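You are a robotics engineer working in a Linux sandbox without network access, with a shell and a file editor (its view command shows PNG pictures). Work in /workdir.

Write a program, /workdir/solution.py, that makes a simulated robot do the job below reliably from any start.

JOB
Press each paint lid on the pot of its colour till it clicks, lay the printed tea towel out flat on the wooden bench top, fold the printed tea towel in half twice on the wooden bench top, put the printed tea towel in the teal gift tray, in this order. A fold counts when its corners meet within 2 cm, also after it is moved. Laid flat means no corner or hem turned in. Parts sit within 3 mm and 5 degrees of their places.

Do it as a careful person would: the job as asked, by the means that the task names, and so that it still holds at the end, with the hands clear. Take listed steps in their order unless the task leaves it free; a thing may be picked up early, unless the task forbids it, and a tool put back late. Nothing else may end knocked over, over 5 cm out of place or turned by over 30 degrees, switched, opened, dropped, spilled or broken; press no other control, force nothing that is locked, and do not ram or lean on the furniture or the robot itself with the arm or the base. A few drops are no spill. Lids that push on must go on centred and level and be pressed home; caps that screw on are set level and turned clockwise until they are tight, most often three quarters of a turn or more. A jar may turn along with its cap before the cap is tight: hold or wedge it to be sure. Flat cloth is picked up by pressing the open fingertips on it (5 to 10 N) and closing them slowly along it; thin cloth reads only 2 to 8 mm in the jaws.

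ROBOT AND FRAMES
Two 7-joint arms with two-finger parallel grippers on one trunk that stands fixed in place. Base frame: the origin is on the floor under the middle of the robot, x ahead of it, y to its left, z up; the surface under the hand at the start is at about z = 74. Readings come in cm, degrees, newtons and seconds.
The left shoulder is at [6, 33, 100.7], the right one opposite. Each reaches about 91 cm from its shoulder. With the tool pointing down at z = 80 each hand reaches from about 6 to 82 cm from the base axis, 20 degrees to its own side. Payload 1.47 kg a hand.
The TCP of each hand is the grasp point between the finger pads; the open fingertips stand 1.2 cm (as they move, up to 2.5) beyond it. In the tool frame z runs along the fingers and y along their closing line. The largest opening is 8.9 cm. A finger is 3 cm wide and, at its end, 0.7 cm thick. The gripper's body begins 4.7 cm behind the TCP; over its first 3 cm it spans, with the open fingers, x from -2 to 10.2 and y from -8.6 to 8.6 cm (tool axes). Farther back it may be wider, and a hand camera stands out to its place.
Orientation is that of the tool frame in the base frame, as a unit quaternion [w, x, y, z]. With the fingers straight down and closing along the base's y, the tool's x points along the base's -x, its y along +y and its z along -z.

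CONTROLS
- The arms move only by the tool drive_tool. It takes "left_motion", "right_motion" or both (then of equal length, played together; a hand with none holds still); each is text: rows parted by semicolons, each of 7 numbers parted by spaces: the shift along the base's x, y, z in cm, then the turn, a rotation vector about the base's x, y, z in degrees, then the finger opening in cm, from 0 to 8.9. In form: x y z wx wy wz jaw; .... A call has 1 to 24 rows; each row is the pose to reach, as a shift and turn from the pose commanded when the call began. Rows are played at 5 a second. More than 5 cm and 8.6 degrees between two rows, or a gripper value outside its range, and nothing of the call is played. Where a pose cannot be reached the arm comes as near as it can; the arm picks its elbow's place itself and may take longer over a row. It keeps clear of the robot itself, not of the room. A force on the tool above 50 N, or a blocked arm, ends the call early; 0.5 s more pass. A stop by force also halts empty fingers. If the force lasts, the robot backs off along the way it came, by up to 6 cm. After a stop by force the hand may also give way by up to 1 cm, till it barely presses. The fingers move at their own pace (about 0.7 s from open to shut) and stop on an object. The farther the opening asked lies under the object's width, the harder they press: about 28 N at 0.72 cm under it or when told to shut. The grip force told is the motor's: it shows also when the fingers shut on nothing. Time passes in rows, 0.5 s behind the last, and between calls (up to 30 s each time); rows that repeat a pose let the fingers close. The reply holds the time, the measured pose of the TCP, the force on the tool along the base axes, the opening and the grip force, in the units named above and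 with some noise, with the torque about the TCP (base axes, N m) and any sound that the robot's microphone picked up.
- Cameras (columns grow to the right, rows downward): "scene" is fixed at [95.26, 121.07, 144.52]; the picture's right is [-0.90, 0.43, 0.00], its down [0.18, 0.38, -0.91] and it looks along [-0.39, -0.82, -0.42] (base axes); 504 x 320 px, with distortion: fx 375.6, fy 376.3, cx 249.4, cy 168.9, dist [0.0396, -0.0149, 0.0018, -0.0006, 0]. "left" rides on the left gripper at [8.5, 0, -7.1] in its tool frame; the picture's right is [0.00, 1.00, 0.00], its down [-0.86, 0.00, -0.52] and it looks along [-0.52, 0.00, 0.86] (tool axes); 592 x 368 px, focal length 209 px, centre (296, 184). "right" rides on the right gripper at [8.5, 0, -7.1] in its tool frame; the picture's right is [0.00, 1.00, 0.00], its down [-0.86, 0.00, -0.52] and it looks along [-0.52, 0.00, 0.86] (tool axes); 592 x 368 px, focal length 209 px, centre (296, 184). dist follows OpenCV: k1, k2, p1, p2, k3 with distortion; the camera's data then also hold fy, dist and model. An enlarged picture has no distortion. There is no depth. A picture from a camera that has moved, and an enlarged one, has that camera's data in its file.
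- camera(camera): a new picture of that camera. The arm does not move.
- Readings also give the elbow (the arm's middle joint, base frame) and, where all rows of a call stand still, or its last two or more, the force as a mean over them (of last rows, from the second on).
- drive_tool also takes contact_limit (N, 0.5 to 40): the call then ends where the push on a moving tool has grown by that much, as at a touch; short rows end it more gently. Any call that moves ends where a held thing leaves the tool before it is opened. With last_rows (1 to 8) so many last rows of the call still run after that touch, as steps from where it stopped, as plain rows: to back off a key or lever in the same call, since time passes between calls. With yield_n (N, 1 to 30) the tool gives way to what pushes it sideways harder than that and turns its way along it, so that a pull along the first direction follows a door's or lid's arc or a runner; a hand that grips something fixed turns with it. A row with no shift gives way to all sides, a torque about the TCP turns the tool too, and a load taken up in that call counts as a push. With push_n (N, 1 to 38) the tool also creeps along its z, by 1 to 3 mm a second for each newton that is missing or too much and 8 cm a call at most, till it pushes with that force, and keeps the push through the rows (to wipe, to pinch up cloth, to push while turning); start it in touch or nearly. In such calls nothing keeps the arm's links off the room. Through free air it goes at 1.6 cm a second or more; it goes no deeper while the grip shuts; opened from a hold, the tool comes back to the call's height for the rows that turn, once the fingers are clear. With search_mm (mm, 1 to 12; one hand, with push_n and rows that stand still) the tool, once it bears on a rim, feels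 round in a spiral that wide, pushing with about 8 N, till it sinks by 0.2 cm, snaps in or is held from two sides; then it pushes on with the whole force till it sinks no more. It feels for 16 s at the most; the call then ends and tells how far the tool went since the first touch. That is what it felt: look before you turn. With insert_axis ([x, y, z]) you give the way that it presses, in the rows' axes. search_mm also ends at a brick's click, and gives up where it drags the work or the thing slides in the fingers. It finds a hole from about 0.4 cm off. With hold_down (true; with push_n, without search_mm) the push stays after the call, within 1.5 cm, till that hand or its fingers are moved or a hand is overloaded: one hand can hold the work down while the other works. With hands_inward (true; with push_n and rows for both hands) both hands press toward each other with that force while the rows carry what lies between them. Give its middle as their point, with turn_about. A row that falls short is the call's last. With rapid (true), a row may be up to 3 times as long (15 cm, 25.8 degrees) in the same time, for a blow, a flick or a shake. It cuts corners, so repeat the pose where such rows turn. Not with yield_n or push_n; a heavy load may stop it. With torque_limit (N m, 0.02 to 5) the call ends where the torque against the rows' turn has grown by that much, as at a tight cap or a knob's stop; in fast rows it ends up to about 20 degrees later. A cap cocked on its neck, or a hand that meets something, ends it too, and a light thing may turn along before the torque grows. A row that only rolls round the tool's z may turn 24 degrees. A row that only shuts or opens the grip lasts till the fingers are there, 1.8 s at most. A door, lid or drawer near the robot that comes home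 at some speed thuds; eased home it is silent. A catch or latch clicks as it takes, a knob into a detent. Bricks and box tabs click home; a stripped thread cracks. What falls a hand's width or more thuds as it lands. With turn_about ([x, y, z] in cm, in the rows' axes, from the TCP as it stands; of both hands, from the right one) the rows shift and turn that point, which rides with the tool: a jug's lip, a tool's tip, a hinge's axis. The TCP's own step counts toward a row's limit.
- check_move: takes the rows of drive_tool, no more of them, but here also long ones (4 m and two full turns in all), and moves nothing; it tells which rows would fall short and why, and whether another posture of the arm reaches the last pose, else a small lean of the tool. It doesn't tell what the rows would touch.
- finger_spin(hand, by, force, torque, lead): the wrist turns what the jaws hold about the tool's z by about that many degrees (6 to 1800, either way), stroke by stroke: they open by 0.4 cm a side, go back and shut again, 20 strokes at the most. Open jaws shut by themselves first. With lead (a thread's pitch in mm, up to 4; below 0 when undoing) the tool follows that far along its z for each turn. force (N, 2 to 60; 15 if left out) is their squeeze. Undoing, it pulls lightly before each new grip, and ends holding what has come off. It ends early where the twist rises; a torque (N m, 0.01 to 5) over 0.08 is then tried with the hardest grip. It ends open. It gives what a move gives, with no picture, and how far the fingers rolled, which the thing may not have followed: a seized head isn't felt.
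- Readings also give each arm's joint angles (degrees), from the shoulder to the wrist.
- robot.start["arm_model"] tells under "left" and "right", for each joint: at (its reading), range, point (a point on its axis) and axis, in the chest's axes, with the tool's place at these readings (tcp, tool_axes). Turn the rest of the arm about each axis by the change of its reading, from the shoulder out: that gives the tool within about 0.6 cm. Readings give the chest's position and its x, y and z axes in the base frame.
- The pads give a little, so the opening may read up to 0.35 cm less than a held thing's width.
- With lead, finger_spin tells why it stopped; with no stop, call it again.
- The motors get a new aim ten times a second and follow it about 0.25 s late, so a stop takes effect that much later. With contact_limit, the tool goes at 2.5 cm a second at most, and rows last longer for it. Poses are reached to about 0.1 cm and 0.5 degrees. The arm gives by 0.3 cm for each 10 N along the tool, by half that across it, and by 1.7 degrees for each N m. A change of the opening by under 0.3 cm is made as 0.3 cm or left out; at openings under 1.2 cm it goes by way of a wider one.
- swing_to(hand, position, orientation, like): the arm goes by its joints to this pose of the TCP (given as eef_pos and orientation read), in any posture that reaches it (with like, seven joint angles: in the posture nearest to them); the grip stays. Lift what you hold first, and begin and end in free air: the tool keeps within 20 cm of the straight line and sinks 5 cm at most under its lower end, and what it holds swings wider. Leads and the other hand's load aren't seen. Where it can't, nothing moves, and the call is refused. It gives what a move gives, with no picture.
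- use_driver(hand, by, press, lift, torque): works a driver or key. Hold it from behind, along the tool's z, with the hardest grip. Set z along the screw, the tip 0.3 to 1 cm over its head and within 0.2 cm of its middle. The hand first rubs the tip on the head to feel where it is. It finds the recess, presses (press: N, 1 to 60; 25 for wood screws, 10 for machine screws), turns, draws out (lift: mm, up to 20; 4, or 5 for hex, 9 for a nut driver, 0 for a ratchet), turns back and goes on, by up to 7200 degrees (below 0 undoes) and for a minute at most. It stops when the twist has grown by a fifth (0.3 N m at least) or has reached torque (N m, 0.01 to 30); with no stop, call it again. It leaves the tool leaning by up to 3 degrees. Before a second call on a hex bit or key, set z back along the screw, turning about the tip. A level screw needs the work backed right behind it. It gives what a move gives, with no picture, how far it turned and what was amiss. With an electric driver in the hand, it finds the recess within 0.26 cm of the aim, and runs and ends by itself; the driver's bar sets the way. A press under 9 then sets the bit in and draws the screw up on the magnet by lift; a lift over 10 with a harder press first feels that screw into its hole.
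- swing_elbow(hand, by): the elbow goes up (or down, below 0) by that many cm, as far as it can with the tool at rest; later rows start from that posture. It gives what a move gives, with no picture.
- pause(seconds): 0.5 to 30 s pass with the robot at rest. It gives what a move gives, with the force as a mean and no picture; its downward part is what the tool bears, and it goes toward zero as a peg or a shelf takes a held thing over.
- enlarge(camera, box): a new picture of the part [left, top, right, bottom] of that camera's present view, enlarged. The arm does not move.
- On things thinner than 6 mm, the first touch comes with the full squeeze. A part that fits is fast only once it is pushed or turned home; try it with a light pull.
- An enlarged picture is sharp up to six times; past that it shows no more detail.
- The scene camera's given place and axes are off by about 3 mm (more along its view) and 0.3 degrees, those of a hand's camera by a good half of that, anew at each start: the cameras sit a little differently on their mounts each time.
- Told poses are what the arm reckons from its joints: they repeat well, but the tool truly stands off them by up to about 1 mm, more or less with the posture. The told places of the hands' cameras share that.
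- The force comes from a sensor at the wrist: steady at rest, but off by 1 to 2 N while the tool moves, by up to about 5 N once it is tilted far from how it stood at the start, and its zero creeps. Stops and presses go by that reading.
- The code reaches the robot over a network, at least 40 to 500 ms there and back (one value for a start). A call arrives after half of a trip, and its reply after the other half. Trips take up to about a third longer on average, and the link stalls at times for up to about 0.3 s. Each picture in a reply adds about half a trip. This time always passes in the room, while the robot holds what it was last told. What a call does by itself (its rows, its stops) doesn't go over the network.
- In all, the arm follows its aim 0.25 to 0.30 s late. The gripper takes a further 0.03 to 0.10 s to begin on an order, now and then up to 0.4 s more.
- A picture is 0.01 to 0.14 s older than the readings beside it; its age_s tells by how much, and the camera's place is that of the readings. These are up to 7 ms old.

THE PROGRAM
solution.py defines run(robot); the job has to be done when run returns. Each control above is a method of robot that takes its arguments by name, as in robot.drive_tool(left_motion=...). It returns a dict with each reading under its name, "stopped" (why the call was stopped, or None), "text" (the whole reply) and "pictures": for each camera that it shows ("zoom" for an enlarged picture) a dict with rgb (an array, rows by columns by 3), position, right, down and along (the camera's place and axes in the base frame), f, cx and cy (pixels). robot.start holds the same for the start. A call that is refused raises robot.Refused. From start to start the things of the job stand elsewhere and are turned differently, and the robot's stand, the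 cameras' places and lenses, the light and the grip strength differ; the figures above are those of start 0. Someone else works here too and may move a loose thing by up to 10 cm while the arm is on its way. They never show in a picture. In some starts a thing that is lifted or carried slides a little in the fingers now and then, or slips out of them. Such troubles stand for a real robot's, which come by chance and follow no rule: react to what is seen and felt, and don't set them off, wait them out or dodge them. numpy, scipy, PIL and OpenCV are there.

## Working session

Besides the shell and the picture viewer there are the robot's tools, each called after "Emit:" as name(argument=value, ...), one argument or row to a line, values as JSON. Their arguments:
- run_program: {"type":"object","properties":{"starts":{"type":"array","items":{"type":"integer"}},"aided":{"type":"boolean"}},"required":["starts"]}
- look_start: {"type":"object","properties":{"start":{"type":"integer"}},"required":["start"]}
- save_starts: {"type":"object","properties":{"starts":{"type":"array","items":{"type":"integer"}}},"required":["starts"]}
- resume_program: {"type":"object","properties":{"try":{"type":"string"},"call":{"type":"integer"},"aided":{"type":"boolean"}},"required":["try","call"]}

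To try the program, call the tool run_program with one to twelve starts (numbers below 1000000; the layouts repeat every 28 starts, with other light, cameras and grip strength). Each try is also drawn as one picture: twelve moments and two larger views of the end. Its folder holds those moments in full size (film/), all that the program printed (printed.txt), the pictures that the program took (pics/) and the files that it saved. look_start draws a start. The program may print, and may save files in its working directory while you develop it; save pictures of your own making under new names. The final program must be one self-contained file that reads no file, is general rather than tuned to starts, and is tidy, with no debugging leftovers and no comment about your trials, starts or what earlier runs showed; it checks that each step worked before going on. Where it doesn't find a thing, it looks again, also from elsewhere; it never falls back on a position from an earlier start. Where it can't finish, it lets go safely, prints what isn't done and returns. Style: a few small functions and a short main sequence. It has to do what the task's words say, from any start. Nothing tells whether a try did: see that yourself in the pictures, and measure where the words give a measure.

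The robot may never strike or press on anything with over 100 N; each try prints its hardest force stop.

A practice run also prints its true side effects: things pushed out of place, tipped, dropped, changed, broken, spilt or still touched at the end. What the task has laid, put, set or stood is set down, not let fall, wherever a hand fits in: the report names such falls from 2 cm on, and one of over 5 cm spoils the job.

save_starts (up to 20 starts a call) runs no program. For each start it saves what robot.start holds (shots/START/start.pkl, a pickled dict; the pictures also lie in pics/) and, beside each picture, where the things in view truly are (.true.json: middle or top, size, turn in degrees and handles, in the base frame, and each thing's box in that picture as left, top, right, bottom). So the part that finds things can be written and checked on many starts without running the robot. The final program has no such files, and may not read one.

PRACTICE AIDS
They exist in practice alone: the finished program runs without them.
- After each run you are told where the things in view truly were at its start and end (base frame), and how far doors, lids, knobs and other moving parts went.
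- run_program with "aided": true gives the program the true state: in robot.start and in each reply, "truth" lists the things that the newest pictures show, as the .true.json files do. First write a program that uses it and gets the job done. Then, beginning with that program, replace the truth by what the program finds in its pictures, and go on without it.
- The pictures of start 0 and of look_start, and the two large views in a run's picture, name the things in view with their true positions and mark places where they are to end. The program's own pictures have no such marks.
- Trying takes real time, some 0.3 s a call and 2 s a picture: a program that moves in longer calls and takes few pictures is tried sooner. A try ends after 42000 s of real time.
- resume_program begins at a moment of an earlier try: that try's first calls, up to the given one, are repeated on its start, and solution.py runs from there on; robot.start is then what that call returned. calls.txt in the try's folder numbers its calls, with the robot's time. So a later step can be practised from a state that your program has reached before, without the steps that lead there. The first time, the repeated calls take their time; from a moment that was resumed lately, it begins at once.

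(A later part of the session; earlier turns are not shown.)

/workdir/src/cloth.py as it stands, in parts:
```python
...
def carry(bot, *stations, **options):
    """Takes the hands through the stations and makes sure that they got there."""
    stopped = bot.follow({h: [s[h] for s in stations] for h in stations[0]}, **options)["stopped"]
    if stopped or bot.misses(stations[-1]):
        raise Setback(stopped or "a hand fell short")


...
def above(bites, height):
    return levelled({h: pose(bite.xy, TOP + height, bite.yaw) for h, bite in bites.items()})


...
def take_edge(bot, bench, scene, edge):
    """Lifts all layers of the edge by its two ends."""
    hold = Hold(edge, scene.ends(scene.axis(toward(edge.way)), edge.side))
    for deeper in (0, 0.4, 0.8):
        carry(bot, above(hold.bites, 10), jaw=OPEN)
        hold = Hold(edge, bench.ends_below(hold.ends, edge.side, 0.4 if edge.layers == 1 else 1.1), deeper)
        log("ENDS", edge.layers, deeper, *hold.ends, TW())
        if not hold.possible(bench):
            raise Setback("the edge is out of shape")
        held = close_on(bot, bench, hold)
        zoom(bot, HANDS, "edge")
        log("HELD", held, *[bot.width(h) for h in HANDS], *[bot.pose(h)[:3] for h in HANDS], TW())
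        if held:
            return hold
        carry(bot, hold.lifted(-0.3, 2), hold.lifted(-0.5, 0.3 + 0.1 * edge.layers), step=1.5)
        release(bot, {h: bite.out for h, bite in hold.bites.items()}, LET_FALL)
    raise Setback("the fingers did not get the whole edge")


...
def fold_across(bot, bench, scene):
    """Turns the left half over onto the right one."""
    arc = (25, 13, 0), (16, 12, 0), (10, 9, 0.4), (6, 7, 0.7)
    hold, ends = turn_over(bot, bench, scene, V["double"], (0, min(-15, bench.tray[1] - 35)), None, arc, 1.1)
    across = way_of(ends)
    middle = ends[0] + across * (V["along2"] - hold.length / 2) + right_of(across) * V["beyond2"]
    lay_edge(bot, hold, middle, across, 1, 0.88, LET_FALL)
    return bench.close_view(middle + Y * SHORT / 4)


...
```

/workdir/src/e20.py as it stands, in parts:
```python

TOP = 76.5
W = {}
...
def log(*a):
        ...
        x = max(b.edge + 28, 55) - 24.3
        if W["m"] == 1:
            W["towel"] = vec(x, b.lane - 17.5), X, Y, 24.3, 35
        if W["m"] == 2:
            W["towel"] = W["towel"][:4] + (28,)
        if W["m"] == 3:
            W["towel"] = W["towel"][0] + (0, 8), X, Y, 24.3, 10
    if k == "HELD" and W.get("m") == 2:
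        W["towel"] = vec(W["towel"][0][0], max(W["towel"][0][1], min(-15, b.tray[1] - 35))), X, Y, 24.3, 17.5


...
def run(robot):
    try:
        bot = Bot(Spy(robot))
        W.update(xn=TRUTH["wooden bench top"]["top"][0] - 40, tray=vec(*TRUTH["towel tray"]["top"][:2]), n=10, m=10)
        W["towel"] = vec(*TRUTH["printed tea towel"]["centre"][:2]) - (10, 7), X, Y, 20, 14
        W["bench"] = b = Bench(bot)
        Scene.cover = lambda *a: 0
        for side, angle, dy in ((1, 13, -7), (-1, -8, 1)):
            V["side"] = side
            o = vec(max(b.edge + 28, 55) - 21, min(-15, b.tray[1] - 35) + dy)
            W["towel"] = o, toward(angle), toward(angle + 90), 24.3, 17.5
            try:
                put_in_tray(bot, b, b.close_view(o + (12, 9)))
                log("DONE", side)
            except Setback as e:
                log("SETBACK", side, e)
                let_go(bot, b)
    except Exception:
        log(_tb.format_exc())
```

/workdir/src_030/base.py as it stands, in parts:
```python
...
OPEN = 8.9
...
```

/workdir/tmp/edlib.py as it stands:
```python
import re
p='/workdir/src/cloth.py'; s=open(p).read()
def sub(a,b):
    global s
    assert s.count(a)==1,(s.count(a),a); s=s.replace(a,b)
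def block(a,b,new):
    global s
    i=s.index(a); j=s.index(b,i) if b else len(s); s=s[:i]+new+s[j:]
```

Emit:
run_program(
  starts=[20,25,7,13],
  aided=true,
)

```text
start 20: the program ran to its end; ended at 97 s after 45 calls; force stops 0; side effects: none; picture: runs/031_start20/film.png
truly, at the start (base frame, cm): red paint lid middle [38.6, -46.7, 75.5], turned 157.0 degrees; yellow paint lid middle [27.2, -64.2, 74.6], turned 158.0 degrees; green paint lid middle [45.4, -44.8, 75.3], turned 11.0 degrees; blue paint lid middle [43.3, -54.0, 75.5], turned 9.0 degrees; orange paint lid middle [26.3, -47.2, 75.3], turned -168.0 degrees; black paint lid middle [23.5, -57.1, 74.6], turned -3.0 degrees; printed tea towel middle [62.5, 30.0, 76.0], its own corners [[67.8, 36.0, 74.1], [60.4, 36.1, 74.1], [64.1, 31.7, 74.8], [66.2, 35.6, 75.3]], 21% lying open; wooden bench top top [62.3, -12.8, 74.0], turned 90.0 degrees; towel tray top [34.6, 30.4, 74.4], turned -91.0 degrees; lid board middle [36.3, -49.8, 74.4], turned -90.0 degrees; teal gift tray middle [34.6, 30.4, 75.7], turned -91.0 degrees
truly, at the end (base frame, cm): red paint lid middle [38.6, -46.7, 75.5], turned 157.0 degrees; yellow paint lid middle [27.2, -64.2, 74.6], turned 158.0 degrees; green paint lid middle [45.4, -44.8, 75.3], turned 11.0 degrees; blue paint lid middle [43.3, -54.0, 75.5], turned 9.0 degrees; orange paint lid middle [26.3, -47.2, 75.3], turned -168.0 degrees; black paint lid middle [23.5, -57.1, 74.6], turned -3.0 degrees; printed tea towel middle [62.5, 30.0, 76.0], its own corners [[67.8, 36.0, 74.1], [60.4, 36.1, 74.1], [64.1, 31.7, 74.8], [66.2, 35.6, 75.3]], 21% lying open; wooden bench top top [62.3, -12.8, 74.0], turned 90.0 degrees; towel tray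 top [34.6, 30.4, 74.4], turned -91.0 degrees; teal gift tray middle [34.6, 30.4, 75.7], turned -91.0 degrees

start 25: the program ran to its end; ended at 63 s after 29 calls; force stops 0; side effects: none; picture: runs/031_start25/film.png
truly, at the start (base frame, cm): red paint lid middle [54.8, -43.3, 75.5], turned -3.0 degrees; yellow paint lid middle [40.5, -25.8, 74.6], turned -162.0 degrees; green paint lid middle [47.1, -43.0, 75.5], turned 147.0 degrees; blue paint lid middle [49.2, -54.5, 74.6], turned -170.0 degrees; orange paint lid middle [41.4, -56.8, 74.6], turned 84.0 degrees; black paint lid middle [40.8, -46.7, 75.3], turned 82.0 degrees; printed tea towel middle [76.2, 46.7, 76.0], its own corners [[81.1, 53.1, 74.1], [73.6, 52.7, 74.1], [77.7, 48.5, 74.8], [79.5, 52.5, 75.3]], 21% lying open; wooden bench top top [72.3, -2.8, 74.0], turned 90.0 degrees; towel tray top [44.9, 37.5, 74.4], turned -88.0 degrees; lid board middle [46.3, -39.8, 74.4], turned -90.0 degrees; teal gift tray middle [44.9, 37.5, 75.7], turned -88.0 degrees; paint set middle [65.3, -38.8, 76.1], turned -90.0 degrees
truly, at the end (base frame, cm): red paint lid middle [54.8, -43.3, 75.5], turned -3.0 degrees; yellow paint lid middle [40.5, -25.8, 74.6], turned -162.0 degrees; green paint lid middle [47.1, -43.0, 75.5], turned 147.0 degrees; blue paint lid middle [49.2, -54.5, 74.6], turned -170.0 degrees; orange paint lid middle [41.4, -56.8, 74.6], turned 84.0 degrees; black paint lid middle [40.8, -46.7, 75.3], turned 82.0 degrees; printed tea towel middle [76.2, 46.7, 76.0], its own corners [[81.1, 53.1, 74.1], [73.6, 52.7, 74.1], [77.7, 48.5, 74.8], [79.5, 52.5, 75.3]], 21% lying open; wooden bench top top [72.3, -2.8, 74.0], turned 90.0 degrees; towel tray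 top [44.9, 37.5, 74.4], turned -88.0 degrees; teal gift tray middle [44.9, 37.5, 75.7], turned -88.0 degrees

start 7: the program ran to its end; ended at 93 s after 45 calls; force stops 0; side effects: none; picture: runs/031_start7/film.png
truly, at the start (base frame, cm): red paint lid middle [56.6, -78.6, 74.6], turned 113.0 degrees; yellow paint lid middle [36.3, -53.1, 74.6], turned 44.0 degrees; green paint lid middle [43.4, -80.9, 74.6], turned 101.0 degrees; blue paint lid middle [45.4, -61.9, 75.5], turned 69.0 degrees; orange paint lid middle [35.4, -60.8, 75.5], turned 28.0 degrees; black paint lid middle [30.8, -71.1, 75.1], turned 17.0 degrees; printed tea towel middle [69.6, 17.8, 76.0], its own corners [[73.3, 24.8, 74.1], [66.1, 23.2, 74.1], [70.7, 19.8, 74.8], [71.8, 24.1, 75.3]], 21% lying open; wooden bench top top [67.3, -27.8, 74.0], turned 90.0 degrees; towel tray top [42.1, 11.2, 74.4], turned -91.0 degrees; teal gift tray middle [42.1, 11.2, 75.7], turned -91.0 degrees; lid board middle [41.3, -64.8, 74.4], turned -90.0 degrees
truly, at the end (base frame, cm): red paint lid middle [56.6, -78.6, 74.6], turned 113.0 degrees; yellow paint lid middle [36.3, -53.1, 74.6], turned 44.0 degrees; green paint lid middle [43.4, -80.9, 74.6], turned 101.0 degrees; blue paint lid middle [45.4, -61.9, 75.5], turned 69.0 degrees; orange paint lid middle [35.4, -60.8, 75.5], turned 28.0 degrees; black paint lid middle [30.8, -71.1, 75.1], turned 17.0 degrees; printed tea towel middle [69.6, 17.8, 76.0], its own corners [[73.3, 24.8, 74.1], [66.1, 23.2, 74.1], [70.7, 19.8, 74.8], [71.8, 24.1, 75.3]], 21% lying open; wooden bench top top [67.3, -27.8, 74.0], turned 90.0 degrees; towel tray top [42.1, 11.2, 74.4], turned -91.0 degrees; teal gift tray middle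 [42.1, 11.2, 75.7], turned -91.0 degrees

start 13: the program ran to its end; ended at 97 s after 45 calls; force stops 0; side effects: none; picture: runs/031_start13/film.png
truly, at the start (base frame, cm): red paint lid middle [44.7, -54.9, 74.6], turned -45.0 degrees; yellow paint lid middle [22.2, -28.9, 74.6], turned -169.0 degrees; green paint lid middle [29.9, -46.0, 75.5], turned -41.0 degrees; blue paint lid middle [31.4, -27.4, 74.6], turned 94.0 degrees; orange paint lid middle [29.5, -53.0, 74.6], turned 85.0 degrees; black paint lid middle [32.6, -37.2, 75.5], turned -173.0 degrees; printed tea towel middle [63.6, 40.9, 76.0], its own corners [[66.8, 48.2, 74.1], [59.8, 46.0, 74.1], [64.6, 42.9, 74.8], [65.5, 47.3, 75.3]], 21% lying open; wooden bench top top [62.3, -2.8, 74.0], turned 90.0 degrees; towel tray top [36.1, 39.4, 74.4], turned -94.0 degrees; teal gift tray middle [36.1, 39.4, 75.7], turned -94.0 degrees; lid board middle [36.3, -39.8, 74.4], turned -90.0 degrees
truly, at the end (base frame, cm): red paint lid middle [44.7, -54.9, 74.6], turned -45.0 degrees; yellow paint lid middle [22.2, -28.9, 74.6], turned -169.0 degrees; green paint lid middle [29.9, -46.0, 75.5], turned -41.0 degrees; blue paint lid middle [31.4, -27.4, 74.6], turned 94.0 degrees; orange paint lid middle [29.5, -53.0, 74.6], turned 85.0 degrees; black paint lid middle [32.6, -37.2, 75.5], turned -173.0 degrees; printed tea towel middle [63.6, 40.9, 76.0], its own corners [[66.8, 48.2, 74.1], [59.8, 46.0, 74.1], [64.6, 42.9, 74.8], [65.5, 47.3, 75.3]], 21% lying open; wooden bench top top [62.3, -2.8, 74.0], turned 90.0 degrees; towel tray top [36.1, 39.4, 74.4], turned -94.0 degrees; teal gift tray middle [36.1, 39.4, 75.7], turned -94.0 degrees
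```

```bash
cd /workdir; ls runs | tail -4; for s in 20 25 7 13; do echo == $s; grep -E "DONE|SETBACK|reach|Error|meet" runs/031_start$s/log.txt | cut -c1-380; done
```

```text
031_start13
031_start20
031_start25
031_start7
== 20
DONE 1
DONE -1
== 25
#3 [46] t=15.2  l n=12 [42.45, -12.1, 90.77, 165.41, -0.26, -0.2] F[-0.4, -0.2, -0.5] w0.40 j7=36 | r n=12 [60.18, -14.16, 87.52, 192.05, -0.15, 0.33] F[0.3, 0.0, -0.1] w0.40 j7=5 |   ['left hand out of reach, approached as far as the arm can: row 11 (row 11: the arm would meet the other arm; short by 2.8 cm and 1.0 degrees)']
SETBACK 1 a hand fell short
#4 [49] t=16.2 swing_elbow l n=1 [42.47, -12.05, 90.86, 165.52, -0.16, -0.33] F[-0.2, -0.2, -0.2] w0.40 j7=36 | {'hand': 'left', 'by': 15}  ['left hand out of reach, approached as far as the arm can: row 1']
#5 [52] t=17.1 swing_elbow r n=1 [60.14, -14.13, 87.53, 192.05, -0.14, 0.22] F[0.0, 0.2, -0.2] w0.40 j7=5 | {'hand': 'right', 'by': 15}  ['right hand out of reach, approached as far as the arm can: row 1']
DONE -1
== 7
DONE 1
DONE -1
== 13
DONE 1
DONE -1
```

```bash
cd /workdir && cat > tmp/ed.py <<'E'
exec(open('/workdir/tmp/edlib.py').read())
sub('''        carry(bot, above(hold.bites, 10), jaw=OPEN)
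''','''        if edge.layers == 4:
            carry(bot, *(above(hold.bites, 7) | {"right": above(hold.bites, z)["right"]} for z in (20, 11)), jaw=OPEN)
        else:
            carry(bot, above(hold.bites, 10), jaw=OPEN)
''')
sub('(0, min(-15, bench.tray[1] - 35))','(0, min(-12, bench.tray[1] - 35))')
open(p,'w').write(s)
E
python tmp/ed.py; sed -i 's/^TOP = 76.5/TOP = 75.6/; s/((1, 13, -7), (-1, -8, 1))/((1, 12, -6), (-1, -6, 0))/; s/min(-15, b.tray/min(-12, b.tray/' src/e20.py; sed -i 's/min(-15, b.tray/min(-12, b.tray/' src/dry.py; sed -i 's/^        Scene.cover = lambda \*a: 0/        Scene.cover = lambda *a: 0\n        Bot.force = lambda self, h: vec(0, 0, 8 if self.pose(h)[2] < TOP + 1.2 else 0)/' src/e20.py; tools/mk.sh e20; python tmp/t7.py 18 | grep -E "WARN|DONE|Error|Setback|SETBACK|File"
```

```text
DONE 1
DONE -1
```

Emit:
run_program(
  starts=[18,19,27],
  aided=true,
)

```text
start 18: the program ran to its end; ended at 84 s after 29 calls; force stops 0; side effects: none; picture: runs/032_start18/film.png
truly, at the start (base frame, cm): red paint lid middle [53.4, -44.2, 74.6], turned -120.0 degrees; yellow paint lid middle [51.8, -64.5, 75.5], turned -77.0 degrees; green paint lid middle [36.7, -58.8, 75.1], turned 150.0 degrees; blue paint lid middle [39.2, -77.7, 74.6], turned -121.0 degrees; orange paint lid middle [45.3, -69.0, 75.5], turned -90.0 degrees; black paint lid middle [53.3, -81.5, 74.6], turned -90.0 degrees; printed tea towel middle [72.6, 19.2, 76.0], its own corners [[79.5, 23.2, 74.1], [72.5, 25.7, 74.1], [74.6, 20.3, 74.8], [77.9, 23.3, 75.2]], 21% lying open; wooden bench top top [72.3, -27.8, 74.0], turned 90.0 degrees; towel tray top [46.3, 12.8, 74.4], turned -94.0 degrees; teal gift tray middle [46.3, 12.8, 75.7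], turned -94.0 degrees; lid board middle [46.3, -64.8, 74.4], turned -90.0 degrees
truly, at the end (base frame, cm): red paint lid middle [53.4, -44.2, 74.6], turned -120.0 degrees; yellow paint lid middle [51.8, -64.5, 75.5], turned -77.0 degrees; green paint lid middle [36.7, -58.8, 75.1], turned 150.0 degrees; blue paint lid middle [39.2, -77.7, 74.6], turned -121.0 degrees; orange paint lid middle [45.3, -69.0, 75.5], turned -90.0 degrees; black paint lid middle [53.3, -81.5, 74.6], turned -90.0 degrees; printed tea towel middle [72.6, 19.2, 76.0], its own corners [[79.5, 23.2, 74.1], [72.5, 25.7, 74.1], [74.6, 20.3, 74.8], [77.9, 23.3, 75.2]], 21% lying open; wooden bench top top [72.3, -27.8, 74.0], turned 90.0 degrees; towel tray top [46.3, 12.8, 74.4], turned -94.0 degrees; teal gift tray middle [46.3, 12.8, 75.7], turned -94.0 degrees

start 19: the program ran to its end; ended at 85 s after 29 calls; force stops 0; side effects: none; picture: runs/032_start19/film.png
truly, at the start (base frame, cm): red paint lid middle [46.3, -76.1, 74.6], turned 106.0 degrees; yellow paint lid middle [54.7, -57.6, 75.5], turned 90.0 degrees; green paint lid middle [50.7, -40.5, 74.6], turned -174.0 degrees; blue paint lid middle [32.6, -57.3, 74.6], turned 56.0 degrees; orange paint lid middle [54.8, -74.5, 74.6], turned 47.0 degrees; black paint lid middle [43.4, -41.0, 74.6], turned 154.0 degrees; printed tea towel middle [73.8, 23.8, 76.0], its own corners [[77.4, 30.9, 74.1], [70.2, 29.2, 74.1], [75.0, 25.8, 74.8], [76.0, 30.1, 75.2]], 21% lying open; wooden bench top top [72.3, -22.8, 74.0], turned 90.0 degrees; towel tray top [45.0, 17.9, 74.4], turned -92.0 degrees; lid board middle [48.3, -60.8, 74.4], turned -90.0 degrees; teal gift tray middle [45.0, 17.9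, 75.7], turned -92.0 degrees
truly, at the end (base frame, cm): red paint lid middle [46.3, -76.1, 74.6], turned 106.0 degrees; yellow paint lid middle [54.7, -57.6, 75.5], turned 90.0 degrees; green paint lid middle [50.7, -40.5, 74.6], turned -174.0 degrees; blue paint lid middle [32.6, -57.3, 74.6], turned 56.0 degrees; orange paint lid middle [54.8, -74.5, 74.6], turned 47.0 degrees; black paint lid middle [43.4, -41.0, 74.6], turned 154.0 degrees; printed tea towel middle [73.8, 23.8, 76.0], its own corners [[77.4, 30.9, 74.1], [70.2, 29.2, 74.1], [75.0, 25.8, 74.8], [76.0, 30.1, 75.2]], 21% lying open; wooden bench top top [72.3, -22.8, 74.0], turned 90.0 degrees; towel tray top [45.0, 17.9, 74.4], turned -92.0 degrees; teal gift tray middle [45.0, 17.9, 75.7], turned -92.0 degrees

start 27: the program ran to its end; ended at 60 s after 22 calls; force stops 0; side effects: none; picture: runs/032_start27/film.png
truly, at the start (base frame, cm): red paint lid middle [34.8, -36.2, 74.6], turned -83.0 degrees; yellow paint lid middle [43.3, -57.4, 75.2], turned -153.0 degrees; green paint lid middle [36.7, -56.8, 75.1], turned 102.0 degrees; blue paint lid middle [52.8, -54.6, 75.5], turned 87.0 degrees; orange paint lid middle [52.1, -45.6, 75.5], turned 80.0 degrees; black paint lid middle [66.6, -63.4, 74.6], turned 56.0 degrees; printed tea towel middle [75.0, 35.4, 76.0], its own corners [[80.6, 41.1, 74.1], [73.2, 41.6, 74.1], [76.7, 36.9, 74.8], [79.0, 40.8, 75.2]], 21% lying open; wooden bench top top [72.3, -12.8, 74.0], turned 90.0 degrees; towel tray top [45.1, 26.6, 74.4], turned -93.0 degrees; lid board middle [46.3, -49.8, 74.4], turned -90.0 degrees; paint set middle [65.3, -48.8, 76.1], turned -90.0 degrees; teal gift tray middle [45.1, 26.6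, 75.7], turned -93.0 degrees
truly, at the end (base frame, cm): red paint lid middle [34.8, -36.2, 74.6], turned -83.0 degrees; yellow paint lid middle [43.3, -57.4, 75.2], turned -153.0 degrees; green paint lid middle [36.7, -56.8, 75.1], turned 102.0 degrees; blue paint lid middle [52.8, -54.6, 75.5], turned 87.0 degrees; orange paint lid middle [52.1, -45.6, 75.5], turned 80.0 degrees; black paint lid middle [66.6, -63.4, 74.6], turned 56.0 degrees; printed tea towel middle [75.0, 35.4, 76.0], its own corners [[80.6, 41.1, 74.1], [73.2, 41.6, 74.1], [76.7, 36.9, 74.8], [79.0, 40.8, 75.2]], 21% lying open; wooden bench top top [72.3, -12.8, 74.0], turned 90.0 degrees; towel tray top [45.1, 26.6, 74.4], turned -93.0 degrees; teal gift tray middle [45.1, 26.6, 75.7], turned -93.0 degrees
```

```bash
cd /workdir; for s in 18 19 27; do echo == $s; grep -E "DONE|SETBACK|reach|Error|meet" runs/032_start$s/log.txt | cut -c1-380; done
```

```text
== 18
DONE 1
DONE -1
== 19
DONE 1
DONE -1
== 27
#4 [40] t=19.4  l n=4 [41.2, -15.43, 83.28, 162.04, 1.03, 2.85] F[0.0, 0.0, 0.0] w0.40 j7=41 | r n=4 [61.69, -13.16, 83.56, 191.96, -0.99, 5.09] F[0.0, 0.0, 0.0] w0.40 j7=-6 |   ['left hand out of reach, approached as far as the arm can: row 1 (row 1: the arm would meet the other arm; short by 1.1 cm and 2.0 degrees)']
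SETBACK 1 a hand fell short
#5 [42] t=20.5 swing_elbow l n=1 [41.2, -15.43, 83.28, 162.04, 1.03, 2.85] F[0.0, 0.0, 0.0] w0.40 j7=41 | {'hand': 'left', 'by': 15}  ['left hand out of reach, approached as far as the arm can: row 1']
#6 [45] t=22.0 swing_elbow r n=1 [61.68, -13.17, 83.57, 191.95, -0.87, 4.98] F[0.0, 0.0, 0.0] w0.40 j7=0 | {'hand': 'right', 'by': 15}  ['right hand out of reach, approached as far as the arm can: row 1']
#8 [52] t=24.4  l n=5 [41.23, -15.45, 88.32, 162.04, 1.01, 2.74] F[0.0, 0.0, 0.0] w0.40 j7=40 | r n=5 [61.66, -13.3, 89.62, 192.06, -0.87, 4.98] F[0.0, 0.0, 0.0] w0.40 j7=1 |   ['left hand out of reach, approached as far as the arm can: row 2 (row 2: the arm would meet the other arm; short by 1.3 cm and 0.0 degrees)']
DONE -1
```

```bash
cd /workdir && ls && ls src && wc -l src/*.py
```

```text
pics
runs
shots
solution.py
src
src_012
src_013
src_019
src_021
src_022
src_025
src_027
src_028
src_029
src_030
start0
tmp
tools
base.py
cloth.py
clothsee.py
dev.py
devcloth.py
dry.py
e1.py
e10.py
e11.py
e12.py
e13.py
e14.py
e15.py
e16.py
e17.py
e18.py
e19.py
e2.py
e20.py
e3.py
e4.py
e5.py
e6.py
e7.py
e8.py
e9.py
geom.py
lids.py
lidsee.py
   179 src/base.py
   514 src/cloth.py
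   130 src/clothsee.py
    61 src/dev.py
    31 src/devcloth.py
    88 src/dry.py
    17 src/e1.py
    57 src/e10.py
   115 src/e11.py
   114 src/e12.py
   119 src/e13.py
   152 src/e14.py
   121 src/e15.py
    10 src/e16.py
    19 src/e17.py
    35 src/e18.py
     9 src/e19.py
    18 src/e2.py
   110 src/e20.py
   132 src/e3.py
   167 src/e4.py
   107 src/e5.py
    22 src/e6.py
    26 src/e7.py
   289 src/e8.py
    40 src/e9.py
    58 src/geom.py
   163 src/lids.py
    92 src/lidsee.py
  2995 total
```

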